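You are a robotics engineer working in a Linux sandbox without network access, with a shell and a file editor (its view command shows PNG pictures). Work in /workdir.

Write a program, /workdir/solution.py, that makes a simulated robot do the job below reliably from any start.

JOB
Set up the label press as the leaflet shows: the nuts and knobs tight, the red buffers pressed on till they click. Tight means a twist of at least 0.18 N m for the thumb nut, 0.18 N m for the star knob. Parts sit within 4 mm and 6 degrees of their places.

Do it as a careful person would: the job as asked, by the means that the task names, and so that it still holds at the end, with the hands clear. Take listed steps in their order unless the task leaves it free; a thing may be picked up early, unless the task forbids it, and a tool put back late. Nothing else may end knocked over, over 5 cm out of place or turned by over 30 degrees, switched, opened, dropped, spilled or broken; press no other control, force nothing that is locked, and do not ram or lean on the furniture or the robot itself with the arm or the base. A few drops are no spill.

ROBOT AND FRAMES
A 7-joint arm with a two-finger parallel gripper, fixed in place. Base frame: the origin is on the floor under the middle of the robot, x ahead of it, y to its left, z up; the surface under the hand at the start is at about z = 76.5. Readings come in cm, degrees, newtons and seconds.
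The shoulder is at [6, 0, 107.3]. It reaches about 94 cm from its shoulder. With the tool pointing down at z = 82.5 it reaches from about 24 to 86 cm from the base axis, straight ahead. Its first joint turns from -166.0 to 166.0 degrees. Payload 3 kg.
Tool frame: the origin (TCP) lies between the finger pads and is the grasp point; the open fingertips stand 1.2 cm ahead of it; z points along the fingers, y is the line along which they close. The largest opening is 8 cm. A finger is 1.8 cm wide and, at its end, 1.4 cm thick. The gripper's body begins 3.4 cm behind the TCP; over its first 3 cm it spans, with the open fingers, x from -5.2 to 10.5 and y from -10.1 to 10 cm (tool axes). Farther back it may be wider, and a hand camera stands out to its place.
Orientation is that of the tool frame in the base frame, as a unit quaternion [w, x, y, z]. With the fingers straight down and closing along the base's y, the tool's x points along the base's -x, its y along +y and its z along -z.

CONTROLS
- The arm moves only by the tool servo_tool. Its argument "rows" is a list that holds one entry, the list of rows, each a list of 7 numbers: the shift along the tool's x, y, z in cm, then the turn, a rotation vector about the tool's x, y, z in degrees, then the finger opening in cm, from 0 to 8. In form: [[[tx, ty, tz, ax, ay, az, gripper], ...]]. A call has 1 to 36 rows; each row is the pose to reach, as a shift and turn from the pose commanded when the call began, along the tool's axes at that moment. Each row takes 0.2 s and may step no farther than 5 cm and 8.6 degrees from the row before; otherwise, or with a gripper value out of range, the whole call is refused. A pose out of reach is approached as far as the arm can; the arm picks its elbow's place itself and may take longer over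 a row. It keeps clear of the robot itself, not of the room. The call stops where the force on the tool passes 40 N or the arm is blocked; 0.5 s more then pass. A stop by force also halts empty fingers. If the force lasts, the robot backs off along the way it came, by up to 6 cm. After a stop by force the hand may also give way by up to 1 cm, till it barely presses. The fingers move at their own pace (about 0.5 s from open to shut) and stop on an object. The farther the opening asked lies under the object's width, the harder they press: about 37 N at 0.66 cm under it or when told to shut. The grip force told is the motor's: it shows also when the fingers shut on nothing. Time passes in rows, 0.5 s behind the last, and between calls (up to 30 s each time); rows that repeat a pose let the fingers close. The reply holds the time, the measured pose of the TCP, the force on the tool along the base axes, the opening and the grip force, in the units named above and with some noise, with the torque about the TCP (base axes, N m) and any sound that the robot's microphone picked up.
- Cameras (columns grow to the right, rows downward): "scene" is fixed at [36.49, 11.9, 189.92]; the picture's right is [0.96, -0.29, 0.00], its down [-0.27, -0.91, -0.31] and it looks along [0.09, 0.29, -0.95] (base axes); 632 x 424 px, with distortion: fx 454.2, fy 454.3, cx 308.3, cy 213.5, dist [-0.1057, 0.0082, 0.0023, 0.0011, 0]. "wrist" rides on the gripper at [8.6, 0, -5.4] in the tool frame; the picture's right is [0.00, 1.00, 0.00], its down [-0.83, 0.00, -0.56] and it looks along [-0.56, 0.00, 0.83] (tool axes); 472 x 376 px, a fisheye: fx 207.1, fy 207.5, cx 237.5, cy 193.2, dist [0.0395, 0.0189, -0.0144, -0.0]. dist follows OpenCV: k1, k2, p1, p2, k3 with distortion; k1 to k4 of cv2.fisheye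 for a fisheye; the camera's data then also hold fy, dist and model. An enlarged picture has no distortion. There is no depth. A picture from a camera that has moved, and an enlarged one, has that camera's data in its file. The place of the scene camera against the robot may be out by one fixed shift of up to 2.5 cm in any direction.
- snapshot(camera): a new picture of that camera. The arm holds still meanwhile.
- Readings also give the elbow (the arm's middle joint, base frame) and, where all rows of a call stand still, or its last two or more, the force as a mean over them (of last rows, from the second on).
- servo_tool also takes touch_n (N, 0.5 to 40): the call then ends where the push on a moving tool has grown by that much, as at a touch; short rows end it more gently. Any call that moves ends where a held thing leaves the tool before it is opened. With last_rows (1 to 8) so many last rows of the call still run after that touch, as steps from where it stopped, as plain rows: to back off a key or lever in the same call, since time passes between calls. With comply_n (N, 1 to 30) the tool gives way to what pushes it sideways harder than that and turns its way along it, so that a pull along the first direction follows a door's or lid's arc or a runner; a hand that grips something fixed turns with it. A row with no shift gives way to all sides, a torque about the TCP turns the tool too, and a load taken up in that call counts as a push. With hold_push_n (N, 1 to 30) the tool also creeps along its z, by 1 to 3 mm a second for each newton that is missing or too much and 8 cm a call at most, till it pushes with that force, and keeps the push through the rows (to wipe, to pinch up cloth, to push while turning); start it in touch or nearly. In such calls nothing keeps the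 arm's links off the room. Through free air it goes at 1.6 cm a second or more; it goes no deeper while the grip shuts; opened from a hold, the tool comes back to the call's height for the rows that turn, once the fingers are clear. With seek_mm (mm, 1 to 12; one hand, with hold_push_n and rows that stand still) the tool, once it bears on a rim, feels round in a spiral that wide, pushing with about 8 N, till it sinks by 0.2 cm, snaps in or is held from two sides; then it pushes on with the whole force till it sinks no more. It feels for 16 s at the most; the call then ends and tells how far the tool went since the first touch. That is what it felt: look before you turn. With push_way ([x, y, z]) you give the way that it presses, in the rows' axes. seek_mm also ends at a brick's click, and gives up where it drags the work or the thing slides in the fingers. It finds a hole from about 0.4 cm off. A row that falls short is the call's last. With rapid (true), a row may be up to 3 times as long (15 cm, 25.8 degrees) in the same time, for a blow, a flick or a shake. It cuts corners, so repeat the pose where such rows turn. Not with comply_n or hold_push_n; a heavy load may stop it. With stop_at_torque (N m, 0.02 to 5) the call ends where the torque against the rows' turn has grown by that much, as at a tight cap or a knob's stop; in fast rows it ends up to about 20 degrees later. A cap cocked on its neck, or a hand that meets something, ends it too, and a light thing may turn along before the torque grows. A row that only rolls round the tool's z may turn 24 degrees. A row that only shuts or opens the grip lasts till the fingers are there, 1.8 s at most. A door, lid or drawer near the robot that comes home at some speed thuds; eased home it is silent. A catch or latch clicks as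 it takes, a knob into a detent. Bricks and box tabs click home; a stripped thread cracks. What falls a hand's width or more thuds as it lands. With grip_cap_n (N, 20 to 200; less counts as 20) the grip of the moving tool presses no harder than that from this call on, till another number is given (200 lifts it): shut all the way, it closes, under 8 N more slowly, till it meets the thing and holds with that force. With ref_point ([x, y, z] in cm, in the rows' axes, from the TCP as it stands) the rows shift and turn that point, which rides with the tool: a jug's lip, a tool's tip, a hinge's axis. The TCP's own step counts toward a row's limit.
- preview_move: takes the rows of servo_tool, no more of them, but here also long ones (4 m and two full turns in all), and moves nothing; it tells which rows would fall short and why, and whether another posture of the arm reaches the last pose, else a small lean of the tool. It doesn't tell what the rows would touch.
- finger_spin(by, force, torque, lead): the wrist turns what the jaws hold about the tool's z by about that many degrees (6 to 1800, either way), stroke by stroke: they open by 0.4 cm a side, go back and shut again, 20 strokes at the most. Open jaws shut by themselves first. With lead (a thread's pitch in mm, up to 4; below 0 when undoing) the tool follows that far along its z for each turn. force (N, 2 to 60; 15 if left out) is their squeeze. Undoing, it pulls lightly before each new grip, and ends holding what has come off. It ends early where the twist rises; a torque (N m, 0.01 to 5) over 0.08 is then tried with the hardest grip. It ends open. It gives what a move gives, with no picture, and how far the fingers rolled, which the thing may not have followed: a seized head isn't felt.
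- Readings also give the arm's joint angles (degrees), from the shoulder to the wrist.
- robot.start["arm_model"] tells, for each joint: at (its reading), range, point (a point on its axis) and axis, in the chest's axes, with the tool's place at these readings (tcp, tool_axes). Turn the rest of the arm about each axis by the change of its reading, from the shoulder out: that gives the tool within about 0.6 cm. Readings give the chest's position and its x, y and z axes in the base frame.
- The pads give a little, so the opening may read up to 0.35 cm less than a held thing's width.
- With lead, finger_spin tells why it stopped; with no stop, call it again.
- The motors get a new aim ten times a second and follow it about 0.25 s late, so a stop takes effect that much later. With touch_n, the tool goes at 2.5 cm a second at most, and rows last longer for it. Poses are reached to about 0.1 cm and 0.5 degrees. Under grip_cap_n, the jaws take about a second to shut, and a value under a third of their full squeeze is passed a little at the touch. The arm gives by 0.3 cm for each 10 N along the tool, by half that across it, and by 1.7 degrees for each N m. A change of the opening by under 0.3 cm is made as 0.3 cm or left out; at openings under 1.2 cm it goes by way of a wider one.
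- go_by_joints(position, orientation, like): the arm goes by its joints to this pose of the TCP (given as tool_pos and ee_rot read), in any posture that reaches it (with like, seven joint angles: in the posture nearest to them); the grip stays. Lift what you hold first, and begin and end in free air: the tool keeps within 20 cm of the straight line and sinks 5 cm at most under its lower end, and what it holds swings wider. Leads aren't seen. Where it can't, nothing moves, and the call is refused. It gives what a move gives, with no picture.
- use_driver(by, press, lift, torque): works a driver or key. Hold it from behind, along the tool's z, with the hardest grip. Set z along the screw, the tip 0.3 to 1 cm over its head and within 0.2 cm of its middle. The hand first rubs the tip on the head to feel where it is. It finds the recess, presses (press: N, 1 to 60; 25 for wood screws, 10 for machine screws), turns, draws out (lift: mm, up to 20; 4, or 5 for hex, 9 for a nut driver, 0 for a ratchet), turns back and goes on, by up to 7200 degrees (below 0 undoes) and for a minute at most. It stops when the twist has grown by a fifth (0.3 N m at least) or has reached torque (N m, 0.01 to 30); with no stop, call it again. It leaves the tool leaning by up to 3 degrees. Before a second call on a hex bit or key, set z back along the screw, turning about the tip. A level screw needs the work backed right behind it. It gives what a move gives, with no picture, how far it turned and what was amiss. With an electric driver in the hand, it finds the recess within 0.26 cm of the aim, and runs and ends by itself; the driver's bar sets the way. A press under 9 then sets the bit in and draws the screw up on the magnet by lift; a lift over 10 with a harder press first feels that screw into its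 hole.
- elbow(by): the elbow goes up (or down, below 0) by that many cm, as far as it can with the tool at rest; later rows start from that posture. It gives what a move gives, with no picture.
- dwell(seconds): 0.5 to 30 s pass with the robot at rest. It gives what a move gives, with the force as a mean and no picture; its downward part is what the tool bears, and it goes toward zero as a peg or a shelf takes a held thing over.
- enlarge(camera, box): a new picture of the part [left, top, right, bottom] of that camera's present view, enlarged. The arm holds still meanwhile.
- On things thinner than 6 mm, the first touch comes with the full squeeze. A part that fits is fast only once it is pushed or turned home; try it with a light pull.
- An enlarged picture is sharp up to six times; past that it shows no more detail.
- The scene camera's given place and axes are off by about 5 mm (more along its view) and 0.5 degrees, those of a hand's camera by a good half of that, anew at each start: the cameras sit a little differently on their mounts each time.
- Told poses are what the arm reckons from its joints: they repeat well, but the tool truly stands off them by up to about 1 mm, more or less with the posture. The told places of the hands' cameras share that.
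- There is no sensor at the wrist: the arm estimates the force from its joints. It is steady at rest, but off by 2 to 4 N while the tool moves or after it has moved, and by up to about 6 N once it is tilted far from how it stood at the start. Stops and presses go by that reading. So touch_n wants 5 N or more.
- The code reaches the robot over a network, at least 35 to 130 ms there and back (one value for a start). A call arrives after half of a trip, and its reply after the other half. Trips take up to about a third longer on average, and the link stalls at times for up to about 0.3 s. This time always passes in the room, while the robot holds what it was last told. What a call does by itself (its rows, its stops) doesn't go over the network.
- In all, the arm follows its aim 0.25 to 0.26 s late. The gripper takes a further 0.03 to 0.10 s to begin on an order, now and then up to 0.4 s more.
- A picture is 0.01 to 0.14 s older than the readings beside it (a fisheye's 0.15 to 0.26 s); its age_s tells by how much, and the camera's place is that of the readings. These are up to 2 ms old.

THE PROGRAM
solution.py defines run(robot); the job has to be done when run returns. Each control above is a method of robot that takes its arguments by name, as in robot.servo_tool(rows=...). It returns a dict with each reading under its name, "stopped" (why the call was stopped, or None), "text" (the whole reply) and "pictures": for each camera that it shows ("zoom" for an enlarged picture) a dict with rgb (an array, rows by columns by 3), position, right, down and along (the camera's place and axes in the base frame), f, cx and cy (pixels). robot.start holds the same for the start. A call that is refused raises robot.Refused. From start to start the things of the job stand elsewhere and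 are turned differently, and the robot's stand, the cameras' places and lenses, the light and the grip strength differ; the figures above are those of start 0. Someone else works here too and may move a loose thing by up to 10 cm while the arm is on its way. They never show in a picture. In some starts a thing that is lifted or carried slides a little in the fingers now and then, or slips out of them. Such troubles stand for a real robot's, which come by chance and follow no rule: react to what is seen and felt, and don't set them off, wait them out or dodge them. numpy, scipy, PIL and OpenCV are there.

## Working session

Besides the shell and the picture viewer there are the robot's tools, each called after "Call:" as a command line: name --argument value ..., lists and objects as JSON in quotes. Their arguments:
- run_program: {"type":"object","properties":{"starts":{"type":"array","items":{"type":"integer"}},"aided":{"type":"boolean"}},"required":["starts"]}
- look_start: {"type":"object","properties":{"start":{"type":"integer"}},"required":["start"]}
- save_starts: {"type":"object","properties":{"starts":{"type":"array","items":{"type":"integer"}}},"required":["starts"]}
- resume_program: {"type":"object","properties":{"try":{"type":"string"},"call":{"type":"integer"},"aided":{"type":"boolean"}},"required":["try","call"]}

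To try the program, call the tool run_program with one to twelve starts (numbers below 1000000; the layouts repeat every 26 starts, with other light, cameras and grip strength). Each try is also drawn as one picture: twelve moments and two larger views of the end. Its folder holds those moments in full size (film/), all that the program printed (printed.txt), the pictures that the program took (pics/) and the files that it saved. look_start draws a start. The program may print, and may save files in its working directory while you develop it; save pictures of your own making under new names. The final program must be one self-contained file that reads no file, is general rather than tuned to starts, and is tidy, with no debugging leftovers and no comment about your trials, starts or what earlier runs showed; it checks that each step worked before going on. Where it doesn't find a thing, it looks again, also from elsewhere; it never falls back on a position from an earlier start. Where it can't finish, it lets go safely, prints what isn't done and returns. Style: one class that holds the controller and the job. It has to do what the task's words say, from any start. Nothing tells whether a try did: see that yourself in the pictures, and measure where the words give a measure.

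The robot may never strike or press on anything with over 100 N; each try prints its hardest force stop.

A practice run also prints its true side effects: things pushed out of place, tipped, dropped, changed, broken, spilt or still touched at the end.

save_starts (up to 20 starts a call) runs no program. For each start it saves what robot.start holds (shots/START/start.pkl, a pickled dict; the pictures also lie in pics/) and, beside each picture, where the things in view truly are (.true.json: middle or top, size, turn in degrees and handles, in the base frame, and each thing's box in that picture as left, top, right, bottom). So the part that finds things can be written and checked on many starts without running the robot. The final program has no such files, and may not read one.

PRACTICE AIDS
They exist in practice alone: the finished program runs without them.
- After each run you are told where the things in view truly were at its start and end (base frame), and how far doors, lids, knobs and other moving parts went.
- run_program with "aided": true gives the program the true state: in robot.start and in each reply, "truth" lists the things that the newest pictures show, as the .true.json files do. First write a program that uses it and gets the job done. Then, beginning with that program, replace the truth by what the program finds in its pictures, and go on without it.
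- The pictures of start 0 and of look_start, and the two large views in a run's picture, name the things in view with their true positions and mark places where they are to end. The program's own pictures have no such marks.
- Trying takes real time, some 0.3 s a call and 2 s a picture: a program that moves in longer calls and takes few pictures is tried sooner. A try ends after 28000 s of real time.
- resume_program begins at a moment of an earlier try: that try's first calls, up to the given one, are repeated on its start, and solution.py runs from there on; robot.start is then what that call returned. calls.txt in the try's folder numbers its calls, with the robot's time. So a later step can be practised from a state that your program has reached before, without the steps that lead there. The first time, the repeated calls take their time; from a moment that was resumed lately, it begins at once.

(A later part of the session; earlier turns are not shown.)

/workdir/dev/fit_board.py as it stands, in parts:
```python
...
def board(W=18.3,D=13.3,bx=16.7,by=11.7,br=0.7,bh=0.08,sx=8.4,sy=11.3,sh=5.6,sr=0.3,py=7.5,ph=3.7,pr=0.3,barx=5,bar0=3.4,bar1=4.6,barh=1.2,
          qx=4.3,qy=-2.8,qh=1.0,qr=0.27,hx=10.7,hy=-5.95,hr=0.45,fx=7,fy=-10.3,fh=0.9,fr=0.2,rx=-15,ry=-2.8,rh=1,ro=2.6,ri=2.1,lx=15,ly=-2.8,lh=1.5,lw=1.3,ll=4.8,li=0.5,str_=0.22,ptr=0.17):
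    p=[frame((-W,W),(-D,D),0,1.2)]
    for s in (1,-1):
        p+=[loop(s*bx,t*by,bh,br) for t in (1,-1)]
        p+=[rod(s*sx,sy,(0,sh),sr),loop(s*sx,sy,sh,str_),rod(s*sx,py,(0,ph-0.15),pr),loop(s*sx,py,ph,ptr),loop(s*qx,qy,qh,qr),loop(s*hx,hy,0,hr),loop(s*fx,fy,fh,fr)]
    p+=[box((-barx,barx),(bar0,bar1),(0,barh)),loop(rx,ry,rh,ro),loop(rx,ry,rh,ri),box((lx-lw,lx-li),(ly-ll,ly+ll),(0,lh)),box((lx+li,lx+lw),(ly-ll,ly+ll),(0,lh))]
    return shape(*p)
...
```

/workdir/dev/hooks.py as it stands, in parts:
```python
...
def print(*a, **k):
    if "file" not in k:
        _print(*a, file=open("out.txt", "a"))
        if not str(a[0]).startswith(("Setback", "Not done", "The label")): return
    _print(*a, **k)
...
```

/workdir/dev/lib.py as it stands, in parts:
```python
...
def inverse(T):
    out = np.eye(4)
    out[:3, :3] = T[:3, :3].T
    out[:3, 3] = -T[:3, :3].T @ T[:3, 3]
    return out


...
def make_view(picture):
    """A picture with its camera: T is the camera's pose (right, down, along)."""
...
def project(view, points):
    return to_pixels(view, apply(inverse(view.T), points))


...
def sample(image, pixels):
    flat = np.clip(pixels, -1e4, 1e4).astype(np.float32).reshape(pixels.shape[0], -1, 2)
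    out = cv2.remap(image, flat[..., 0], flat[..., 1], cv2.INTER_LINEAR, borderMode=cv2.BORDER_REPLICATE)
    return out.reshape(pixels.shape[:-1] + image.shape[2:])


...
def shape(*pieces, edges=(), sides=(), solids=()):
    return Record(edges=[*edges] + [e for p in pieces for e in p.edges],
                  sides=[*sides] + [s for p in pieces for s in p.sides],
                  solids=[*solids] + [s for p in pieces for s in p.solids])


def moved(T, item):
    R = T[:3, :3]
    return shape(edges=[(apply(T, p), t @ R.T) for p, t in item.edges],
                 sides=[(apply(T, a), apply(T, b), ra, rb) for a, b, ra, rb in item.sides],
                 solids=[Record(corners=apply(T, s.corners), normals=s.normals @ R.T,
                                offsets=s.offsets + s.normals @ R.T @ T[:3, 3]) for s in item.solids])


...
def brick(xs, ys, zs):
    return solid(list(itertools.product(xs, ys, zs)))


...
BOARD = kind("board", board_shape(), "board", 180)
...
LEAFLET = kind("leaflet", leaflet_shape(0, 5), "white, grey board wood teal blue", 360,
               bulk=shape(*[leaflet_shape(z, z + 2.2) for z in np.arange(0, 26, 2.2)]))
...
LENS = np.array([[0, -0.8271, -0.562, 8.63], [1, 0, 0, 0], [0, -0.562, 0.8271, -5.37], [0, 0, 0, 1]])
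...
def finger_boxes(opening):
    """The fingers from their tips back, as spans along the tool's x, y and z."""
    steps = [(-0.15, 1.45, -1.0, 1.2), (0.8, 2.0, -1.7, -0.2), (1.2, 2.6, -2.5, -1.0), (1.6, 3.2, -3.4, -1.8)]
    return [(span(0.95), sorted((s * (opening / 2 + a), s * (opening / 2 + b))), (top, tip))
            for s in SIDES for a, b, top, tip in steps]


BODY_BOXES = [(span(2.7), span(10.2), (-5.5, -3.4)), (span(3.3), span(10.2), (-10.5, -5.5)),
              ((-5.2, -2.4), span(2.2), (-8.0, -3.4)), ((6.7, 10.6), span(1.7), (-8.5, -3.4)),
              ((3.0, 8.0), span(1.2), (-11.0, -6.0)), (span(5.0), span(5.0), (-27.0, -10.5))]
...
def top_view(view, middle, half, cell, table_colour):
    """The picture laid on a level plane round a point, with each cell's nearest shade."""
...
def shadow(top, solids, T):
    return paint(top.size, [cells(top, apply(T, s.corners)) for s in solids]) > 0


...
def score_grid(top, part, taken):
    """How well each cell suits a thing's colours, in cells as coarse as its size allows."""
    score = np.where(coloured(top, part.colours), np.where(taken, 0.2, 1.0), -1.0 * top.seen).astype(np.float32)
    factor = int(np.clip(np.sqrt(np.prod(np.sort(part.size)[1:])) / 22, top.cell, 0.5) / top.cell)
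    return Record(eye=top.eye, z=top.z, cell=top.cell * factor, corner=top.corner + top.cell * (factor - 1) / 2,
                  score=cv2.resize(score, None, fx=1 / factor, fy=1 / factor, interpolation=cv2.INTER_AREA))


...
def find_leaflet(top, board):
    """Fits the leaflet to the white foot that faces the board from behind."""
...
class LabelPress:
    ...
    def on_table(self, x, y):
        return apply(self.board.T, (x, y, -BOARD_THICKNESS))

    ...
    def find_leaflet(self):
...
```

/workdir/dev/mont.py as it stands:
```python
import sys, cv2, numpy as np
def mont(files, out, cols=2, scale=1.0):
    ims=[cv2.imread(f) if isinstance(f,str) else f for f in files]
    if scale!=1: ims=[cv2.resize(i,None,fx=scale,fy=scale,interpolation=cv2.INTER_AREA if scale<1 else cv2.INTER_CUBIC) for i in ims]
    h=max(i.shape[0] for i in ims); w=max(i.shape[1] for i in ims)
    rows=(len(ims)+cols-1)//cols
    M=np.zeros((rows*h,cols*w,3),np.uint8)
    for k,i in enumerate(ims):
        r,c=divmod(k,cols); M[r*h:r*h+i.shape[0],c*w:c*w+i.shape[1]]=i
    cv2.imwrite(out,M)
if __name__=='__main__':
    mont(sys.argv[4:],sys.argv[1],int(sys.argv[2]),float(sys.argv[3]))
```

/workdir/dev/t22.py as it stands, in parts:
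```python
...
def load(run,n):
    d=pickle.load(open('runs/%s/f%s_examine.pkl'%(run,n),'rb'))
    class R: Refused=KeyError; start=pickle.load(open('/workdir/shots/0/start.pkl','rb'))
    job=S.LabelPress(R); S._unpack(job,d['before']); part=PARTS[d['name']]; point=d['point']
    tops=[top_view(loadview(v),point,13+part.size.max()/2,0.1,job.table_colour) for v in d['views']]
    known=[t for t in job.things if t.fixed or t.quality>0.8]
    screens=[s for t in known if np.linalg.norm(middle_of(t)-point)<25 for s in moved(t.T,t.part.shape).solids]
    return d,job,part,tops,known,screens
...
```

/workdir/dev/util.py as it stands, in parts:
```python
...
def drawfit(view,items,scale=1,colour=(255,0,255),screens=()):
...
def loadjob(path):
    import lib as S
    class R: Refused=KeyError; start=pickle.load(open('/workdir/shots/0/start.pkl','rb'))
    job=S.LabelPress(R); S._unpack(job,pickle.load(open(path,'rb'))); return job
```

Call:
run_program --starts '[131,132,133,139,140,156,157,158,159,160,161,162]' --aided true

```text
start 131: the program ran to its end; ended at 1938 s after 888 calls; force stops 0; side effects: none; picture: runs/028_start131/film.png
truly, at the start (base frame, cm): bearing block middle [78.0, 37.8, 76.0], turned 52.0 degrees; bearing strap middle [55.4, 6.9, 75.0], turned 58.0 degrees; guide peg middle [44.1, 17.9, 77.2], turned -166.0 degrees; bearing block middle [47.7, 23.2, 76.0], turned -155.0 degrees; bearing strap middle [71.3, 9.0, 75.0], turned -73.0 degrees; guide peg middle [67.8, 23.1, 77.2], turned 166.0 degrees; hinge arm middle [6.2, 62.4, 76.4], turned -45.0 degrees; label platen middle [57.6, 15.2, 75.3], turned -50.0 degrees; label screen middle [17.9, 82.2, 75.3], turned 156.0 degrees; screen clamp middle [3.6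, 53.1, 75.0], turned -45.0 degrees; label squeegee middle [70.0, 40.8, 77.2], turned -136.0 degrees; sealed ink pot middle [81.7, 13.2, 76.6], turned 162.0 degrees; thumb nut middle [31.5, 21.2, 75.2], turned 147.0 degrees; rubber buffer middle [68.4, 3.6, 75.4], turned -146.0 degrees; thumb nut middle [64.3, 0.4, 75.2], turned -111.0 degrees; rubber buffer middle [54.6, 29.7, 75.4], turned 86.0 degrees
truly, at the end (base frame, cm): bearing block middle [35.3, 54.5, 78.0], turned 135.0 degrees; bearing strap middle [35.3, 54.5, 80.0], turned 135.0 degrees; guide peg middle [38.0, 29.8, 77.8], turned -151.0 degrees; bearing block middle [47.4, 42.5, 78.0], turned 135.0 degrees; bearing strap middle [47.4, 42.5, 80.0], turned -44.0 degrees; guide peg middle [22.7, 45.2, 77.8], turned -149.0 degrees; hinge arm middle [39.4, 46.6, 79.6], turned -45.0 degrees; label screen middle [32.5, 39.7, 79.1], turned -46.0 degrees; screen clamp middle [37.9, 44.9, 80.4], turned -45.0 degrees; label squeegee middle [43.2, 28.8, 79.2], turned -135.0 degrees; sealed ink pot middle [21.8, 50.5, 78.6], turned -138.0 degrees; thumb nut middle [36.7, 55.8, 81.2], turned 161.0 degrees; thumb nut middle [48.7, 43.8, 81.2], turned -82.0 degrees; star knob middle [35.4, 47.5, 81.8], turned 129.0 degrees; star knob middle [40.3, 42.5, 81.8], turned -40.0 degrees; peg stand middle [67.9, 30.4, 75.4], turned -45.0 degrees
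Setback: CHAOS slip
Setback: CHAOS slip
Setback: the buffer did not go on
Setback: CHAOS slip
Setback: the clamp is not where it was
Setback: CHAOS slip
The label press is set up.

start 132: the program ran to its end; ended at 1723 s after 784 calls; force stops 0; side effects: none; picture: runs/028_start132/film.png
truly, at the start (base frame, cm): bearing block middle [85.7, 27.3, 76.0], turned 41.0 degrees; bearing strap middle [69.9, -9.1, 75.0], turned 164.0 degrees; guide peg middle [81.0, 10.1, 77.2], turned -122.0 degrees; bearing block middle [70.5, 35.2, 76.0], turned -136.0 degrees; bearing strap middle [57.1, 17.6, 75.0], turned -113.0 degrees; guide peg middle [65.6, 39.4, 77.2], turned 69.0 degrees; hinge arm middle [17.7, 47.3, 76.4], turned 24.0 degrees; label platen middle [68.5, 18.3, 75.3], turned -40.0 degrees; label screen middle [27.9, 72.4, 75.3], turned 23.0 degrees; screen clamp middle [1.5, 60.4, 75.0], turned -79.0 degrees; label squeegee middle [76.2, -1.5, 77.2], turned -137.0 degrees; sealed ink pot middle [87.3, 11.6, 76.6], turned -170.0 degrees; thumb nut middle [48.9, 10.4, 75.2], turned 70.0 degrees; rubber buffer middle [53.7, 12.1, 75.4], turned -114.0 degrees; thumb nut middle [67.5, -1.6, 75.2], turned -52.0 degrees; rubber buffer middle [43.5, 7.1, 75.4], turned 23.0 degrees
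truly, at the end (base frame, cm): bearing block middle [54.4, 35.3, 78.0], turned 135.0 degrees; bearing strap middle [42.4, 47.3, 80.0], turned -45.0 degrees; guide peg middle [45.2, 22.7, 77.8], turned -92.0 degrees; bearing block middle [42.5, 47.4, 78.0], turned 135.0 degrees; bearing strap middle [54.5, 35.4, 80.0], turned -45.0 degrees; guide peg middle [29.7, 38.1, 77.8], turned 100.0 degrees; hinge arm middle [46.6, 39.4, 79.6], turned -45.0 degrees; label screen middle [39.6, 32.6, 79.1], turned -46.0 degrees; screen clamp middle [45.0, 37.8, 80.4], turned -46.0 degrees; label squeegee middle [50.3, 21.7, 79.2], turned -135.0 degrees; sealed ink pot middle [28.8, 43.2, 78.6], turned -110.0 degrees; thumb nut middle [55.8, 36.7, 81.2], turned 111.0 degrees; thumb nut middle [43.8, 48.7, 81.2], turned 20.0 degrees; star knob middle [47.5, 35.4, 81.8], turned -95.0 degrees; star knob middle [42.5, 40.4, 81.8], turned 124.0 degrees; peg stand middle [75.0, 23.3, 75.4], turned -45.0 degrees
Setback: CHAOS slip
Setback: the block is not where it was
Setback: CHAOS slip
Setback: the platen slipped out of the fingers
Setback: CHAOS slip
Setback: CHAOS slip
The label press is set up.

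start 133: the program ran to its end; ended at 2007 s after 907 calls; force stops 0; side effects: none; picture: runs/028_start133/film.png
truly, at the start (base frame, cm): bearing block middle [46.0, 16.7, 76.0], turned 180.0 degrees; bearing strap middle [52.3, 22.7, 75.0], turned 132.0 degrees; guide peg middle [61.9, 43.6, 77.2], turned -113.0 degrees; bearing block middle [49.6, 8.4, 76.0], turned -72.0 degrees; bearing strap middle [80.0, 31.8, 75.0], turned -106.0 degrees; guide peg middle [45.0, 61.2, 77.2], turned 10.0 degrees; hinge arm middle [5.1, 65.4, 76.4], turned -44.0 degrees; label platen middle [61.3, 27.3, 75.3], turned -41.0 degrees; label screen middle [27.1, 81.4, 75.3], turned 71.0 degrees; screen clamp middle [-1.8, 58.0, 75.0], turned -15.0 degrees; label squeegee middle [69.8, 2.4, 77.2], turned -156.0 degrees; sealed ink pot middle [66.4, 16.0, 76.6], turned 74.0 degrees; thumb nut middle [53.1, 49.4, 75.2], turned -59.0 degrees; rubber buffer middle [39.5, 13.8, 75.4], turned 7.0 degrees; thumb nut middle [43.2, 22.1, 75.2], turned 137.0 degrees; rubber buffer middle [74.8, 44.4, 75.4], turned -163.0 degrees
truly, at the end (base frame, cm): bearing block middle [35.3, 54.4, 78.0], turned 135.0 degrees; bearing strap middle [47.4, 42.5, 80.0], turned 135.0 degrees; guide peg middle [38.1, 29.8, 77.8], turned -84.0 degrees; bearing block middle [47.4, 42.4, 78.0], turned -45.0 degrees; bearing strap middle [35.4, 54.5, 80.0], turned 135.0 degrees; guide peg middle [22.7, 45.2, 77.8], turned 23.0 degrees; hinge arm middle [39.5, 46.5, 79.6], turned -45.0 degrees; label screen middle [32.5, 39.6, 79.1], turned -46.0 degrees; screen clamp middle [37.9, 44.9, 80.4], turned -45.0 degrees; label squeegee middle [43.2, 28.8, 79.2], turned -135.0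 degrees; sealed ink pot middle [21.7, 50.3, 78.6], turned 134.0 degrees; thumb nut middle [36.7, 55.8, 81.2], turned 74.0 degrees; thumb nut middle [48.7, 43.8, 81.2], turned -142.0 degrees; star knob middle [35.4, 47.4, 81.8], turned -142.0 degrees; star knob middle [40.3, 42.5, 81.8], turned 7.0 degrees; peg stand middle [67.9, 30.4, 75.4], turned -45.0 degrees
Setback: CHAOS slip
Setback: CHAOS slip
Setback: the nut slipped out of the fingers
Setback: the platen slipped out of the fingers
Setback: CHAOS slip
Setback: the buffer lies the other way up
Setback: the screen slipped out of the fingers
Setback: the clamp slipped out of the fingers
Setback: CHAOS slip
The label press is set up.

start 139: the program ran to its end; ended at 1748 s after 840 calls; force stops 0; side effects: none; picture: runs/028_start139/film.png
truly, at the start (base frame, cm): bearing block middle [38.6, 13.7, 76.0], turned -101.0 degrees; bearing strap middle [54.7, 9.3, 75.0], turned 52.0 degrees; guide peg middle [43.7, 55.7, 75.2], turned 137.0 degrees; bearing block middle [63.3, 0.6, 76.0], turned 5.0 degrees; bearing strap middle [67.8, 7.6, 75.0], turned 143.0 degrees; guide peg middle [67.6, 39.5, 77.2], turned 63.0 degrees; hinge arm middle [6.9, 62.5, 76.4], turned -42.0 degrees; label platen middle [58.6, 28.4, 75.3], turned 138.0 degrees; label screen middle [20.0, 71.2, 75.3], turned -43.0 degrees; screen clamp middle [6.4, 51.7, 75.0], turned -41.0 degrees; label squeegee middle [80.6, 20.6, 77.2], turned -12.0 degrees; sealed ink pot middle [61.4, 15.7, 76.6], turned 115.0 degrees; thumb nut middle [67.1, 20.6, 75.2], turned -126.0 degrees; rubber buffer middle [44.2, 9.9, 75.4], turned 37.0 degrees; thumb nut middle [48.4, 6.9, 75.2], turned 169.0 degrees; rubber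 buffer middle [30.3, 22.4, 75.4], turned -67.0 degrees
truly, at the end (base frame, cm): bearing block middle [47.4, 42.4, 78.0], turned -45.0 degrees; bearing strap middle [35.4, 54.5, 80.0], turned 135.0 degrees; guide peg middle [22.7, 45.2, 77.8], turned 101.0 degrees; bearing block middle [35.4, 54.4, 78.0], turned 135.0 degrees; bearing strap middle [47.4, 42.4, 80.0], turned 135.0 degrees; guide peg middle [38.1, 29.8, 77.8], turned 78.0 degrees; hinge arm middle [39.6, 46.5, 79.6], turned -45.0 degrees; label screen middle [32.7, 39.7, 79.1], turned -46.0 degrees; screen clamp middle [38.0, 44.9, 80.4], turned -46.0 degrees; label squeegee middle [43.2, 28.8, 79.2], turned 45.0 degrees; sealed ink pot middle [21.9, 50.3, 78.6], turned 170.0 degrees; thumb nut middle [36.7, 55.8, 81.2], turned 32.0 degrees; rubber buffer middle [32.2, 29.4, 77.4], turned 68.0 degrees; thumb nut middle [48.7, 43.8, 81.2], turned -175.0 degrees; rubber buffer middle [22.3, 39.3, 77.4], turned -115.0 degrees; star knob middle [35.5, 47.4, 81.8], turned -88.0 degrees
Setback: CHAOS slip
Setback: CHAOS slip
Setback: CHAOS slip
Setback: CHAOS slip
Setback: the pot slipped out of the fingers
The label press is set up.

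start 140: the program ran to its end; ended at 2851 s after 1352 calls; force stops 0; side effects: none; picture: runs/028_start140/film.png
truly, at the start (base frame, cm): bearing block middle [49.6, 16.2, 76.0], turned -105.0 degrees; bearing strap middle [65.3, 9.5, 75.0], turned 39.0 degrees; guide peg middle [73.3, 12.2, 77.2], turned -34.0 degrees; bearing block middle [46.4, 58.7, 76.0], turned 178.0 degrees; bearing strap middle [60.2, 0.7, 75.0], turned -112.0 degrees; guide peg middle [51.7, 27.2, 77.2], turned -19.0 degrees; hinge arm middle [4.6, 60.0, 76.4], turned -54.0 degrees; label platen middle [59.3, 29.6, 75.3], turned -44.0 degrees; label screen middle [18.1, 80.2, 75.3], turned -36.0 degrees; screen clamp middle [25.8, 67.4, 75.0], turned 41.0 degrees; label squeegee middle [74.4, 38.8, 77.2], turned 19.0 degrees; sealed ink pot middle [76.2, 18.9, 76.6], turned 56.0 degrees; thumb nut middle [53.8, 20.1, 75.2], turned 31.0 degrees; rubber buffer middle [49.2, 5.7, 75.4], turned 63.0 degrees; thumb nut middle [56.0, 46.6, 75.2], turned 64.0 degrees; rubber buffer middle [66.6, 23.3, 75.4], turned -25.0 degrees
truly, at the end (base frame, cm): bearing block middle [47.4, 42.4, 78.0], turned -45.0 degrees; bearing strap middle [35.4, 54.5, 80.0], turned 135.0 degrees; bearing block middle [35.3, 54.4, 78.0], turned 135.0 degrees; bearing strap middle [47.4, 42.4, 80.0], turned -45.0 degrees; guide peg middle [51.0, 15.3, 77.2], turned -20.0 degrees; hinge arm middle [39.4, 46.6, 79.6], turned -45.0 degrees; label platen middle [32.6, 39.6, 77.3], turned 135.0 degrees; label screen middle [18.1, 80.2, 75.3], turned -36.0 degrees; screen clamp middle [25.8, 67.4, 75.0], turned 41.0 degrees; label squeegee middle [74.4, 38.8, 77.2], turned 19.0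 degrees; thumb nut middle [48.7, 43.8, 81.2], turned 105.0 degrees; rubber buffer middle [-7.7, 14.4, 5.4], turned 132.0 degrees; thumb nut middle [36.7, 55.8, 81.2], turned -116.0 degrees; rubber buffer middle [32.2, 29.4, 77.4], turned 7.0 degrees; star knob middle [55.5, 9.8, 75.4], turned -131.0 degrees; star knob middle [42.2, 11.9, 75.4], turned 166.0 degrees
Setback: CHAOS slip
Setback: CHAOS slip
Setback: CHAOS slip
Setback: no loose buffer was found
Setback: no loose buffer was found
Setback: no loose buffer was found
Setback: no loose buffer was found
Setback: no loose buffer was found
Setback: no loose buffer was found
Not done: buffer, peg, peg, screen, clamp, knob, knob, pot, squeegee

start 156: the program ran to its end; ended at 1938 s after 857 calls; force stops 0; side effects: none; picture: runs/028_start156/film.png
truly, at the start (base frame, cm): bearing block middle [61.4, 51.8, 76.0], turned 68.0 degrees; bearing strap middle [69.8, 1.9, 75.0], turned -103.0 degrees; guide peg middle [64.8, 32.5, 77.2], turned -33.0 degrees; bearing block middle [66.7, 23.2, 76.0], turned -10.0 degrees; bearing strap middle [86.8, 35.6, 75.0], turned 89.0 degrees; guide peg middle [47.4, 61.1, 77.2], turned -95.0 degrees; hinge arm middle [6.4, 70.4, 76.4], turned -52.0 degrees; label platen middle [57.2, 26.9, 75.3], turned 56.0 degrees; label screen middle [23.5, 83.1, 75.3], turned -115.0 degrees; screen clamp middle [7.3, 55.9, 75.0], turned -66.0 degrees; label squeegee middle [70.1, 15.9, 77.2], turned -149.0 degrees; sealed ink pot middle [72.2, 44.7, 76.6], turned 18.0 degrees; thumb nut middle [22.1, 38.2, 75.2], turned 50.0 degrees; rubber buffer middle [31.0, 29.9, 75.4], turned 84.0 degrees; thumb nut middle [77.6, 7.0, 75.2], turned -170.0 degrees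; rubber buffer middle [45.1, 21.1, 75.4], turned 155.0 degrees
truly, at the end (base frame, cm): bearing block middle [38.9, 57.9, 78.0], turned -45.0 degrees; bearing strap middle [50.9, 45.9, 80.0], turned -44.0 degrees; guide peg middle [41.6, 33.3, 77.8], turned -19.0 degrees; bearing block middle [50.9, 45.9, 78.0], turned -45.0 degrees; bearing strap middle [38.9, 58.0, 80.0], turned -45.0 degrees; guide peg middle [26.3, 48.6, 77.8], turned -80.0 degrees; hinge arm middle [43.0, 50.1, 79.6], turned -45.0 degrees; label screen middle [36.1, 43.2, 79.1], turned -46.0 degrees; screen clamp middle [41.5, 48.5, 80.4], turned -46.0 degrees; label squeegee middle [46.7, 32.3, 79.2], turned -136.0 degrees; sealed ink pot middle [25.4, 53.8, 78.6], turned 47.0 degrees; thumb nut middle [40.2, 59.3, 81.2], turned -116.0 degrees; thumb nut middle [52.3, 47.3, 81.2], turned -125.0 degrees; star knob middle [43.9, 46.0, 81.8], turned 19.0 degrees; star knob middle [39.0, 51.0, 81.8], turned -33.0 degrees; peg stand middle [71.4, 33.9, 75.4], turned -45.0 degrees
Setback: CHAOS slip
Setback: CHAOS slip
Setback: CHAOS slip
Setback: CHAOS slip
Setback: the knob lies the other way up
The label press is set up.

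start 157: the program ran to its end; ended at 2526 s after 949 calls; force stops 0; side effects: none; picture: runs/028_start157/film.png
truly, at the start (base frame, cm): bearing block middle [78.0, 37.8, 76.0], turned 52.0 degrees; bearing strap middle [55.4, 6.9, 75.0], turned 58.0 degrees; guide peg middle [44.1, 17.9, 77.2], turned -166.0 degrees; bearing block middle [47.7, 23.2, 76.0], turned -155.0 degrees; bearing strap middle [71.3, 8.9, 75.0], turned -73.0 degrees; guide peg middle [67.8, 23.1, 77.2], turned 166.0 degrees; hinge arm middle [6.2, 62.4, 76.4], turned -45.0 degrees; label platen middle [57.6, 15.2, 75.3], turned -50.0 degrees; label screen middle [17.9, 82.2, 75.3], turned 156.0 degrees; screen clamp middle [3.6, 53.1, 75.0], turned -45.0 degrees; label squeegee middle [70.1, 40.8, 77.2], turned -136.0 degrees; sealed ink pot middle [81.7, 13.2, 76.6], turned 162.0 degrees; thumb nut middle [31.5, 21.1, 75.2], turned 147.0 degrees; rubber buffer middle [68.4, 3.5, 75.4], turned -146.0 degrees; thumb nut middle [64.3, 0.3, 75.2], turned -111.0 degrees; rubber buffer middle [54.6, 29.7, 75.4], turned 86.0 degrees
truly, at the end (base frame, cm): bearing block middle [78.0, 37.8, 76.0], turned 52.0 degrees; bearing strap middle [55.4, 6.9, 75.0], turned 58.0 degrees; guide peg middle [44.1, 17.9, 77.2], turned -166.0 degrees; bearing block middle [47.4, 42.4, 78.0], turned 135.0 degrees; bearing strap middle [71.3, 8.9, 75.0], turned -73.0 degrees; hinge arm middle [6.2, 62.4, 76.4], turned -45.0 degrees; label platen middle [57.6, 15.2, 75.3], turned -50.0 degrees; label screen middle [17.9, 82.2, 75.3], turned 156.0 degrees; screen clamp middle [3.6, 53.1, 75.0], turned -45.0 degrees; label squeegee middle [70.1, 40.8, 77.2], turned -136.0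 degrees; thumb nut middle [31.5, 21.1, 75.2], turned 147.0 degrees; rubber buffer middle [68.4, 3.5, 75.4], turned -146.0 degrees; thumb nut middle [64.3, 0.3, 75.2], turned -111.0 degrees; rubber buffer middle [54.6, 29.7, 75.4], turned 86.0 degrees; star knob middle [38.1, 16.1, 75.4], turned 22.0 degrees; star knob middle [46.1, 11.1, 75.4], turned -67.0 degrees
Setback: no loose block was found
Setback: no loose block was found
Setback: no loose block was found
Setback: no loose block was found
Setback: no loose block was found
Setback: no loose block was found
Not done: block, arm, strap, strap, nut, nut, platen, buffer, buffer, peg, peg, screen, clamp, knob, knob, pot, squeegee

start 158: the program ran to its end; ended at 2903 s after 1390 calls; force stops 0; side effects: lp buffer1 on the floor; picture: runs/028_start158/film.png
truly, at the start (base frame, cm): bearing block middle [85.7, 27.4, 76.0], turned 41.0 degrees; bearing strap middle [69.9, -9.1, 75.0], turned 164.0 degrees; guide peg middle [81.0, 10.1, 77.2], turned -121.0 degrees; bearing block middle [70.5, 35.2, 76.0], turned -136.0 degrees; bearing strap middle [57.1, 17.6, 75.0], turned -113.0 degrees; guide peg middle [65.6, 39.4, 77.2], turned 69.0 degrees; hinge arm middle [17.7, 47.3, 76.4], turned 24.0 degrees; label platen middle [68.5, 18.4, 75.3], turned -40.0 degrees; label screen middle [27.8, 72.4, 75.3], turned 23.0 degrees; screen clamp middle [1.5, 60.4, 75.0], turned -79.0 degrees; label squeegee middle [76.2, -1.5, 77.2], turned -137.0 degrees; sealed ink pot middle [87.3, 11.6, 76.6], turned -170.0 degrees; thumb nut middle [48.9, 10.4, 75.2], turned 70.0 degrees; rubber buffer middle [53.7, 12.2, 75.4], turned -114.0 degrees; thumb nut middle [67.5, -1.6, 75.2], turned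 -52.0 degrees; rubber buffer middle [43.5, 7.1, 75.4], turned 23.0 degrees
truly, at the end (base frame, cm): bearing block middle [54.4, 35.3, 78.0], turned 135.0 degrees; bearing strap middle [42.4, 47.4, 80.0], turned -45.0 degrees; guide peg middle [81.0, 10.1, 77.2], turned -121.0 degrees; bearing block middle [42.4, 47.3, 78.0], turned 135.0 degrees; bearing strap middle [54.5, 35.3, 80.0], turned -45.0 degrees; guide peg middle [65.6, 39.4, 77.2], turned 69.0 degrees; hinge arm middle [46.6, 39.4, 79.6], turned -45.0 degrees; label platen middle [39.6, 32.5, 77.3], turned -45.0 degrees; label screen middle [27.8, 72.4, 75.3], turned 23.0 degrees; screen clamp middle [1.5, 60.4, 75.0], turned -79.0 degrees; label squeegee middle [76.2, -1.5, 77.2], turned -137.0 degrees; sealed ink pot middle [87.3, 11.6, 76.6], turned -170.0 degrees; thumb nut middle [55.8, 36.7, 81.2], turned 110.0 degrees; rubber buffer middle [39.2, 22.3, 77.4], turned -99.0 degrees; thumb nut middle [43.8, 48.7, 81.2], turned 31.0 degrees; star knob middle [54.6, -1.0, 75.4], turned -123.0 degrees
Setback: the nut slipped out of the fingers
Setback: CHAOS slip
Setback: the platen is not where it was
Setback: CHAOS slip
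Setback: CHAOS slip
Setback: no loose buffer was found
Setback: no loose buffer was found
Setback: no loose buffer was found
Setback: no loose buffer was found
Setback: no loose buffer was found
Setback: no loose buffer was found
Not done: buffer, peg, peg, screen, clamp, knob, knob, pot, squeegee

start 159: the program ran to its end; ended at 1862 s after 869 calls; force stops 0; side effects: none; picture: runs/028_start159/film.png
truly, at the start (base frame, cm): bearing block middle [46.0, 16.7, 76.0], turned 180.0 degrees; bearing strap middle [52.3, 22.7, 75.0], turned 132.0 degrees; guide peg middle [61.9, 43.6, 77.2], turned -114.0 degrees; bearing block middle [49.6, 8.4, 76.0], turned -72.0 degrees; bearing strap middle [80.0, 31.7, 75.0], turned -106.0 degrees; guide peg middle [45.0, 61.2, 77.2], turned 10.0 degrees; hinge arm middle [5.1, 65.4, 76.4], turned -44.0 degrees; label platen middle [61.3, 27.3, 75.3], turned -41.0 degrees; label screen middle [27.2, 81.4, 75.3], turned 71.0 degrees; screen clamp middle [-1.8, 58.0, 75.0], turned -15.0 degrees; label squeegee middle [69.8, 2.4, 77.2], turned -156.0 degrees; sealed ink pot middle [66.4, 15.9, 76.6], turned 74.0 degrees; thumb nut middle [53.2, 49.4, 75.2], turned -59.0 degrees; rubber buffer middle [39.5, 13.8, 75.4], turned 7.0 degrees; thumb nut middle [43.2, 22.1, 75.2], turned 137.0 degrees; rubber buffer middle [74.8, 44.3, 75.4], turned -163.0 degrees
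truly, at the end (base frame, cm): bearing block middle [35.4, 54.5, 78.0], turned 135.0 degrees; bearing strap middle [47.4, 42.4, 80.0], turned 135.0 degrees; guide peg middle [38.1, 29.8, 77.8], turned -108.0 degrees; bearing block middle [47.4, 42.4, 78.0], turned -45.0 degrees; bearing strap middle [35.4, 54.5, 80.0], turned -44.0 degrees; guide peg middle [22.7, 45.1, 77.8], turned 101.0 degrees; hinge arm middle [39.6, 46.5, 79.6], turned -45.0 degrees; label screen middle [32.6, 39.6, 79.1], turned -46.0 degrees; screen clamp middle [38.0, 44.8, 80.4], turned -46.0 degrees; label squeegee middle [43.2, 28.8, 79.2], turned -135.0 degrees; sealed ink pot middle [21.7, 50.3, 78.6], turned 134.0 degrees; thumb nut middle [36.7, 55.8, 81.2], turned 64.0 degrees; thumb nut middle [48.7, 43.8, 81.2], turned -151.0 degrees; star knob middle [40.4, 42.4, 81.8], turned 165.0 degrees; star knob middle [35.5, 47.4, 81.8], turned -46.0 degrees; peg stand middle [67.9, 30.4, 75.4], turned -45.0 degrees
Setback: CHAOS slip
Setback: the strap is not where it was
Setback: the strap slipped out of the fingers
Setback: CHAOS slip
Setback: the platen slipped out of the fingers
Setback: CHAOS slip
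Setback: CHAOS slip
The label press is set up.

start 160: the program ran to its end; ended at 1840 s after 869 calls; force stops 0; side effects: none; picture: runs/028_start160/film.png
truly, at the start (base frame, cm): bearing block middle [53.8, 19.9, 76.0], turned -179.0 degrees; bearing strap middle [35.1, 17.6, 75.0], turned -104.0 degrees; guide peg middle [75.6, 35.9, 77.2], turned 63.0 degrees; bearing block middle [85.4, 20.6, 76.0], turned 110.0 degrees; bearing strap middle [61.9, 8.8, 75.0], turned 139.0 degrees; guide peg middle [80.2, 25.0, 77.2], turned 34.0 degrees; hinge arm middle [9.0, 61.2, 76.4], turned -57.0 degrees; label platen middle [62.5, 23.1, 75.3], turned -37.0 degrees; label screen middle [21.4, 76.0, 75.3], turned -59.0 degrees; screen clamp middle [8.5, 47.2, 75.0], turned -25.0 degrees; label squeegee middle [62.8, 42.2, 77.2], turned 103.0 degrees; sealed ink pot middle [69.1, 13.3, 76.6], turned 87.0 degrees; thumb nut middle [54.5, 9.9, 75.2], turned 15.0 degrees; rubber buffer middle [59.3, -5.9, 75.4], turned -93.0 degrees; thumb nut middle [67.5, -0.1, 75.2], turned 149.0 degrees; rubber buffer middle [77.4, 29.0, 75.4], turned 51.0 degrees
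truly, at the end (base frame, cm): bearing block middle [50.9, 38.9, 78.0], turned 136.0 degrees; bearing strap middle [38.8, 50.9, 80.0], turned -45.0 degrees; guide peg middle [41.7, 26.2, 77.8], turned 79.0 degrees; bearing block middle [38.9, 50.9, 78.0], turned 135.0 degrees; bearing strap middle [50.9, 38.9, 80.0], turned 134.0 degrees; guide peg middle [26.3, 41.6, 77.8], turned 79.0 degrees; hinge arm middle [43.1, 42.9, 79.6], turned -45.0 degrees; label screen middle [36.3, 36.0, 79.1], turned -45.0 degrees; screen clamp middle [41.6, 41.3, 80.4], turned -45.0 degrees; label squeegee middle [46.8, 25.2, 79.2], turned 45.0 degrees; sealed ink pot middle [25.4, 46.8, 78.6], turned 148.0 degrees; thumb nut middle [52.3, 40.2, 81.2], turned 61.0 degrees; thumb nut middle [40.2, 52.3, 81.2], turned -153.0 degrees; star knob middle [39.1, 43.8, 81.8], turned 40.0 degrees; star knob middle [44.0, 38.9, 81.8], turned -173.0 degrees; peg stand middle [71.4, 26.9, 75.4], turned -45.0 degrees
Setback: CHAOS slip
Setback: CHAOS slip
Setback: CHAOS slip
Setback: CHAOS slip
Setback: the knob is not where it was
Setback: the knob slipped out of the fingers
Setback: the knob lies the other way up
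The label press is set up.

start 161: the program ran to its end; ended at 1810 s after 815 calls; force stops 1, the hardest at 40 N; side effects: none; picture: runs/028_start161/film.png
truly, at the start (base frame, cm): bearing block middle [66.6, 17.5, 76.0], turned 5.0 degrees; bearing strap middle [57.6, 8.7, 75.0], turned -69.0 degrees; guide peg middle [76.6, 36.1, 77.2], turned -144.0 degrees; bearing block middle [92.6, 11.2, 76.0], turned 11.0 degrees; bearing strap middle [90.0, 1.5, 75.0], turned 58.0 degrees; guide peg middle [72.5, 39.8, 77.2], turned 73.0 degrees; hinge arm middle [25.9, 55.9, 76.4], turned 146.0 degrees; label platen middle [74.6, 20.2, 75.3], turned -45.0 degrees; label screen middle [34.8, 71.8, 75.3], turned -50.0 degrees; screen clamp middle [10.0, 54.2, 75.0], turned -16.0 degrees; label squeegee middle [67.4, 38.5, 77.2], turned 141.0 degrees; sealed ink pot middle [88.3, 31.8, 76.6], turned -179.0 degrees; thumb nut middle [69.7, 1.8, 75.2], turned 140.0 degrees; rubber buffer middle [75.3, 11.8, 75.4], turned -30.0 degrees; thumb nut middle [42.6, 17.3, 75.2], turned -67.0 degrees; rubber buffer middle [61.4, 14.2, 75.4], turned 35.0 degrees
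truly, at the end (base frame, cm): bearing block middle [61.4, 35.4, 78.0], turned -45.0 degrees; bearing strap middle [61.5, 35.3, 80.0], turned -45.0 degrees; guide peg middle [36.9, 38.1, 77.8], turned -131.0 degrees; bearing block middle [49.5, 47.3, 78.0], turned -45.0 degrees; bearing strap middle [49.5, 47.4, 80.0], turned 135.0 degrees; guide peg middle [52.2, 22.7, 77.8], turned 101.0 degrees; hinge arm middle [53.6, 39.4, 79.6], turned -45.0 degrees; label screen middle [46.7, 32.6, 79.1], turned -46.0 degrees; screen clamp middle [52.1, 37.8, 80.4], turned -45.0 degrees; label squeegee middle [57.4, 21.7, 79.2], turned 45.0 degrees; sealed ink pot middle [36.0, 43.1, 78.6], turned 120.0 degrees; thumb nut middle [62.9, 36.7, 81.2], turned 174.0 degrees; thumb nut middle [50.8, 48.7, 81.2], turned -41.0 degrees; star knob middle [54.5, 35.4, 81.8], turned 0.0 degrees; star knob middle [49.6, 40.4, 81.8], turned -58.0 degrees; peg stand middle [82.0, 23.3, 75.4], turned -45.0 degrees
Setback: CHAOS slip
Setback: the nut is not where it was
Setback: CHAOS slip
Setback: CHAOS slip
Setback: CHAOS slip
The label press is set up.

start 162: the program ran to its end; ended at 3840 s after 1707 calls; force stops 0; side effects: lp knob0 on the floor; picture: runs/028_start162/film.png
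truly, at the start (base frame, cm): bearing block middle [66.4, -8.5, 76.0], turned 91.0 degrees; bearing strap middle [80.4, 28.1, 75.0], turned 152.0 degrees; guide peg middle [62.7, 40.6, 77.2], turned -126.0 degrees; bearing block middle [88.6, 32.7, 76.0], turned 131.0 degrees; bearing strap middle [57.4, 3.0, 75.0], turned 77.0 degrees; guide peg middle [77.2, 14.5, 77.2], turned 142.0 degrees; hinge arm middle [16.0, 53.8, 76.4], turned -40.0 degrees; label platen middle [66.0, 17.7, 75.3], turned -86.0 degrees; label screen middle [26.4, 69.6, 75.3], turned -37.0 degrees; screen clamp middle [2.3, 52.5, 75.0], turned -70.0 degrees; label squeegee middle [77.4, 0.9, 77.2], turned -123.0 degrees; sealed ink pot middle [71.4, 8.6, 76.6], turned -58.0 degrees; thumb nut middle [85.9, 21.7, 75.2], turned 155.0 degrees; rubber buffer middle [54.0, 10.6, 75.4], turned 164.0 degrees; thumb nut middle [64.7, 35.6, 75.2], turned 139.0 degrees; rubber buffer middle [66.0, 2.8, 75.4], turned 3.0 degrees
truly, at the end (base frame, cm): bearing block middle [54.4, 35.4, 78.0], turned 135.0 degrees; bearing strap middle [42.4, 47.4, 80.0], turned 135.0 degrees; guide peg middle [29.8, 38.1, 77.8], turned -107.0 degrees; bearing block middle [42.4, 47.4, 78.0], turned 135.0 degrees; bearing strap middle [54.5, 35.4, 80.0], turned 135.0 degrees; guide peg middle [45.2, 22.7, 77.8], turned 157.0 degrees; hinge arm middle [46.6, 39.5, 79.6], turned -45.0 degrees; label screen middle [39.6, 32.6, 79.1], turned -46.0 degrees; screen clamp middle [45.0, 37.8, 80.4], turned -46.0 degrees; label squeegee middle [77.4, 0.9, 77.2], turned -123.0 degrees; sealed ink pot middle [71.4, 8.6, 76.6], turned -58.0 degrees; thumb nut middle [43.8, 48.7, 81.2], turned 119.0 degrees; thumb nut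 middle [55.8, 36.7, 81.2], turned -168.0 degrees; star knob middle [42.8, 0.2, 0.9], turned 169.0 degrees; star knob middle [47.4, 35.4, 81.8], turned 125.0 degrees; peg stand middle [74.9, 23.4, 75.4], turned -45.0 degrees
Setback: CHAOS slip
Setback: CHAOS slip
Setback: CHAOS slip
Setback: the knob is not where it was
Setback: no loose knob was found
Setback: no loose knob was found
Setback: no loose knob was found
Setback: no loose knob was found
Setback: no loose knob was found
Setback: no loose knob was found
Not done: knob, pot, squeegee
```

```bash
cd /workdir; head -40 runs/028_start157/out.txt | cut -c1-330; for s in 140 158 162; do echo == $s; grep -B3 -A6 "CHAOS drop" runs/028_start$s/out.txt | tail -12 | cut -c1-170; done; ls runs/028_start157/*.jpg | head -20
```

```text
CHAOS at {11, 13, 14, 15}
board [34.76 41.75 76.42] support 0.79
leaflet [20.1 25.5] support 0.50
   straightened [23.9, -28.2, 2.4, 154.1, 1.5, 54.0, 25.1] None
[('screen', 0.93), ('arm', 0.91), ('clamp', 0.9), ('peg', 0.97), ('knob', 0.86), ('knob', 0.83), ('nut', 0.79), ('buffer', 0.72), ('block', 0.94), ('platen', 0.99), ('strap', 0.86), ('strap', 0.83), ('peg', 0.96), ('buffer', 0.82), ('stand', 0.83), ('nut', 0.78), ('pot', 0.89), ('squeegee', 0.81)]
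STEP 0 block t 75.8 call 44 cpu 25
  pick block tilt 10 roll 80 w 2.2 cost 2.0
  confirm block support 0.95 [-0.05  0.06  0.05] [-57, -57]
   width 2.18 grip 38.7 F [-1.3, -0.2, 0.3] at [-0.07  0.    0.75]
   in hand 0.97 [-0.06  0.03 -0.02 -0.12 -0.29 -0.19] | free 0.97 [-0.05  0.03 -0.03] [-0.1 -0.3 -0.2] 
   over: entry 4.60 off [-0.    0.01]
   lowered: gap 0.01 off [-0.01  0.06] [ 0.1 -0.1  0.1] F [1.9, 0.7, 0.4] 
   placed support 1.00 [ 0.03  0.07 -0.03] [ 0.1 -0.   0.3]
STEP 1 block t 126.2 call 65 cpu 32
  examined block support 0.71 merit 0.27 [24.4 35.7 83.5] tilt 40
     truth [([47.4, 42.4, 78.0], 0)]
  examined block support 0.79 merit 0.30 [31.8 51.6 84. ] tilt 32
     truth [([47.4, 42.4, 78.0], 0)]
   straightened [23.8, -28.2, 2.4, 153.9, 1.8, 54.3, 25.2] None
  examined block support 0.43 merit 0.17 [47.  38.3 83.8] tilt 37
     truth [([47.4, 42.4, 78.0], 0)]
   straightened [23.2, -28.3, 3.2, 154.0, 1.7, 54.2, 25.1] None
  examined block support 0.41 merit 0.16 [39.9 34.1 81.4] tilt 63
     truth [([47.4, 42.4, 78.0], 0)]
  examined block support 0.60 merit 0.23 [29.1 26.9 81.6] tilt 43
     truth [([47.4, 42.4, 78.0], 0)]
   straightened [23.7, -28.3, 2.7, 154.0, 1.6, 54.3, 25.2] None
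  examined block support 0.45 merit 0.18 [46.4 38.4 84.6] tilt 31
     truth [([47.4, 42.4, 78.0], 0)]
Setback: no loose block was found
  examined block support 0.37 merit 0.15 [47.9 40.  84.5] tilt 64
     truth [([47.4, 42.4, 78.0], 0)]
   straightened [24.1, -28.2, 2.2, 154.0, 1.4, 54.2, 25.1] None
   straightened [23.9, -28.2, 2.4, 154.0, 1.6, 54.2, 24.9] None
  examined block support 0.79 merit 0.26 [49.7 43.8 84. ] tilt 118
     truth [([47.4, 42.4, 78.0], 0)]
  examined block support 0.81 merit 0.31 [30.1 52.1 83. ] tilt 32
     truth [([47.4, 42.4, 78.0], 0)]
   straightened [24.0, -28.3, 2.5, 154.1, 1.4, 54.0, 25.3] None
  examined block support 0.41 merit 0.16 [13.5 27.3 81.3] tilt 44
== 140
   in hand 0.89 [-0.    0.05 -0.    0.08  0.34  0.  ] | free 0.89 [ 0.01  0.05 -0.01] [ 0.1  0.5 -0. ] 
--
  pick buffer tilt 0 roll 38 w 1.6 cost 0.2
  confirm buffer support 0.99 [0.03 0.08 0.  ] [-24, -24]
   width 1.46 grip 22.8 F [-0.4, 0.3, -0.6] at [-0.    0.    0.23]
CHAOS drop buffer board [ -7.1 -10.6   5.9]
Setback: CHAOS slip
   straightened [34.8, -42.4, -9.4, 151.0, -6.8, 71.2, 29.9] None
  examined buffer support 0.48 merit 0.10 [27.9 29.3 84.8] tilt 39
     truth [([32.2, 29.4, 77.4], 0)]
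   straightened [34.6, -42.6, -9.2, 151.2, -6.6, 71.0, 29.8] None
  examined buffer support 0.70 merit 0.25 [46.1 46.1 80.2] tilt 64
== 158
   in hand 0.95 [-0.12  0.02 -0.03  0.09  0.13 -0.  ] | free 0.95 [-0.01  0.03 -0.1 ] [ 0.2 -0.1  0. ] 
--
  pick buffer tilt 0 roll 94 w 1.6 cost 0.2
  confirm buffer support 0.91 [-0.07  0.06  0.  ] [-24, -26]
   width 1.39 grip 31.8 F [-0.4, -1.6, -0.9] at [-0.   -0.    0.22]
CHAOS drop buffer board [ 20.8 -18.    6. ]
Setback: CHAOS slip
  examined buffer support 0.44 merit 0.12 [55.  20.3 80. ] tilt 90
     truth [([39.2, 22.3, 77.4], 0)]
  examined buffer support 0.38 merit 0.14 [37.4 31.  83.1] tilt 78
     truth []
  examined buffer support 0.44 merit 0.17 [40.3 23.9 83.9] tilt 51
== 162
   in hand 0.91 [-0.05  0.06 -0.   -0.14  0.46  0.  ] | free 0.91 [-0.04  0.06 -0.01] [-0.2  0.7  0. ] 
--
  pick knob tilt 0 roll 174 w 2.8 cost 0.2
  confirm knob support 0.87 [-0.07 -0.02  0.04] [-179, -163]
   width 2.87 grip 26.4 F [-1.2, -1.8, 3.2] at [-0.02  0.    0.17]
CHAOS drop knob board [ 24.2 -14.    7.8]
Setback: CHAOS slip
   straightened [-10.4, -28.0, -17.6, 154.3, -10.2, 53.1, -20.1] None
  examined knob support 0.79 merit 0.82 [43.  11.3 75.4] tilt 1
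     truth []
  examined knob support 0.47 merit 0.12 [48.5 35.9 82.9] tilt 86
     truth []
runs/028_start157/f026_scan.jpg
runs/028_start157/f029_scan.jpg
runs/028_start157/f033_scan.jpg
runs/028_start157/f038_scan.jpg
runs/028_start157/f041_scan.jpg
runs/028_start157/f044_scan.jpg
runs/028_start157/f047_scan.jpg
runs/028_start157/f050_pick_block.jpg
runs/028_start157/f056_check_hold_block.jpg
runs/028_start157/f065_sits_block.jpg
runs/028_start157/f068_scan.jpg
runs/028_start157/f071_scan.jpg
runs/028_start157/f074_scan.jpg
runs/028_start157/f077_scan.jpg
runs/028_start157/f080_scan.jpg
runs/028_start157/f083_scan.jpg
runs/028_start157/f092_examine_block.jpg
runs/028_start157/f101_examine_block.jpg
runs/028_start157/f112_examine_block.jpg
runs/028_start157/f115_scan.jpg
```

```bash
cd /workdir; grep -h "^leaflet" runs/02[4-8]*/out.txt | awk '{print $NF}' | sort | uniq -c | tr '\n' ';'; echo; grep -H "^leaflet" runs/0*/out.txt | awk '$NF<0.8' | cut -c1-100; grep -n "snapshot" runs/028_start157/log.txt | head -12 | cut -c1-60; ls runs/028_start157/pics | head -30 | tr '\n' ' '; ls runs/028_start157/ | grep -v -E "^(f[0-9]|state)"
```

```text
      1 0.47;      1 0.50;      1 0.99;     46 1.00;
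runs/016_start12/out.txt:leaflet [-2.1 23.1] support 0.56
runs/016_start3/out.txt:leaflet [ 1.4 25.8] support 0.59
runs/016_start9/out.txt:leaflet [ 3.9 28.5] support 0.59
runs/017_start28/out.txt:leaflet [ 0.5 26.1] support 0.45
runs/017_start28/out.txt:leaflet [ 0.5 26. ] support 0.69
runs/017_start30/out.txt:leaflet [-1.8 26.5] support 0.46
runs/017_start34/out.txt:leaflet [-0.6 27.7] support 0.25
runs/017_start34/out.txt:leaflet [ 0.2 27.3] support 0.58
runs/017_start37/out.txt:leaflet [-0.7 21.9] support 0.41
runs/017_start37/out.txt:leaflet [ 0.5 22. ] support 0.49
runs/017_start37/out.txt:leaflet [ 0.5 22.1] support 0.48
runs/017_start37/out.txt:leaflet [-0.7 22.1] support 0.44
runs/017_start38/out.txt:leaflet [-1.9 23.1] support 0.64
runs/017_start39/out.txt:leaflet [-1.7 27.6] support 0.22
runs/017_start39/out.txt:leaflet [-0.9 27.2] support 0.68
runs/017_start41/out.txt:leaflet [-0.6 25. ] support 0.50
runs/019_start27/out.txt:leaflet [20.1 25.5] support 0.49
runs/019_start27/out.txt:leaflet [19.3 25.3] support 0.52
runs/027_start131/out.txt:leaflet [19.2 25.3] support 0.47
runs/028_start157/out.txt:leaflet [20.1 25.5] support 0.50
1:1 snapshot {'camera': 'wrist'} -> taken
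4:4 snapshot {'camera': 'wrist'} -> taken
6:6 snapshot {'camera': 'wrist'} -> taken
9:9 snapshot {'camera': 'wrist'} -> taken
12:12 snapshot {'camera': 'wrist'} -> taken
15:15 snapshot {'camera': 'wrist'} -> taken
18:18 snapshot {'camera': 'wrist'} -> taken
23:23 snapshot {'camera': 'wrist'} -> taken
000_scene.json 000_scene.png 000_wrist.json 000_wrist.png 001_wrist.json 001_wrist.png 004_wrist.json 004_wrist.png 007_wrist.json 007_wrist.png 008_zoom.json 008_zoom.png 010_wrist.json 010_wrist.png 011_zoom.json 011_zoom.png 014_wrist.json 014_wrist.png 015_zoom.json 015_zoom.png 017_wrist.json 017_wrist.png 018_zoom.json 018_zoom.png 021_wrist.json 021_wrist.png 022_zoom.json 022_zoom.png 027_wrist.json 027_wrist.png calls.txt
film
film.png
log.txt
out.txt
pics
printed.txt
solution.py
```

```bash
cd /workdir; export OMP_NUM_THREADS=1 OPENBLAS_NUM_THREADS=1; grep -l "leaflet" dev/*.py; cat runs/028_start157/pics/027_wrist.json | tr -d ' \n'; echo; cat > dev/t24.py <<'EOF'
import sys,time,os; sys.path.insert(0,'dev')
from util import *
import lib as S
from lib import *
def case(run):
    st=sorted(glob.glob(run+'/state_*step0.pkl'))[0]; job=loadjob(st)
    out=[]
    fs=sorted(glob.glob(run+'/pics/*_*.png'))
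    zooms=[i for i,f in enumerate(fs) if 'zoom' in f]
    for i,f in enumerate(fs):
        if 'wrist' in f and i>zooms[3] and 'wrist' in fs[i-1]+'wrist' and i+1<len(fs):
            n=int(os.path.basename(f).split('_')[0]); m=int(os.path.basename(fs[i+1]).split('_')[0])
            if m!=n+1 and n<45:
                j=json.load(open(f[:-3]+'json')); j=j.get('camera_data',j); j['rgb']=cv2.imread(f)[:,:,::-1].copy()
                v=make_view(j); tool=v.T@inverse(LENS); v.T=v.T@job.mount
                v.hand=moved(tool,shape(*[brick(*s) for s in finger_boxes(8.0)+BODY_BOXES[:2]])).solids
                out.append(v)
    return job,out
if __name__=='__main__':
    job,vs=case(sys.argv[1]); v=vs[0]
    top=top_view(v,job.on_table(0,25),55,0.3,job.table_colour)
    f=find_leaflet(top,job.board.T); print(len(vs),(inverse(job.board.T)@f.T)[:2,3],f.support)
    grid=score_grid(top,LEAFLET,shadow(top,BOARD.solids,job.board.T))
    x,y=np.meshgrid(*[np.arange(top.size[0])]*2); P=np.dstack([top.corner[0]+x*top.cell,top.corner[1]+y*top.cell,0*x+top.z])
    im=sample(v.rgb,project(v,P))[...,::-1]
    cv2.imwrite('/tmp/k.png',np.hstack([cv2.resize(drawfit(v,[(LEAFLET.shape,f.T)],2),(753,600)),cv2.resize(np.ascontiguousarray(im),(600,600)),cv2.resize(cv2.cvtColor(((grid.score+1)*127).astype(np.uint8),cv2.COLOR_GRAY2BGR),(600,600))]))
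EOF
python3 dev/t24.py runs/028_start157
```

```text
dev/d_job_v1.py
dev/hooks.py
dev/lib.py
dev/t7.py
dev/testplan.py
dev/testrec.py
{"position":[48.96,55.88,116.33],"right":[0.8208,-0.5712,0.0023],"down":[-0.5361,-0.7689,0.3484],"along":[-0.1972,-0.2872,-0.9373],"f":207.1,"cx":237.5,"cy":193.2,"fy":207.5,"dist":[0.0395,0.0189,-0.0144,-0.0],"model":"fisheye","age_s":0.22}
1 [20.05474294 25.53590737] 0.5003265
```

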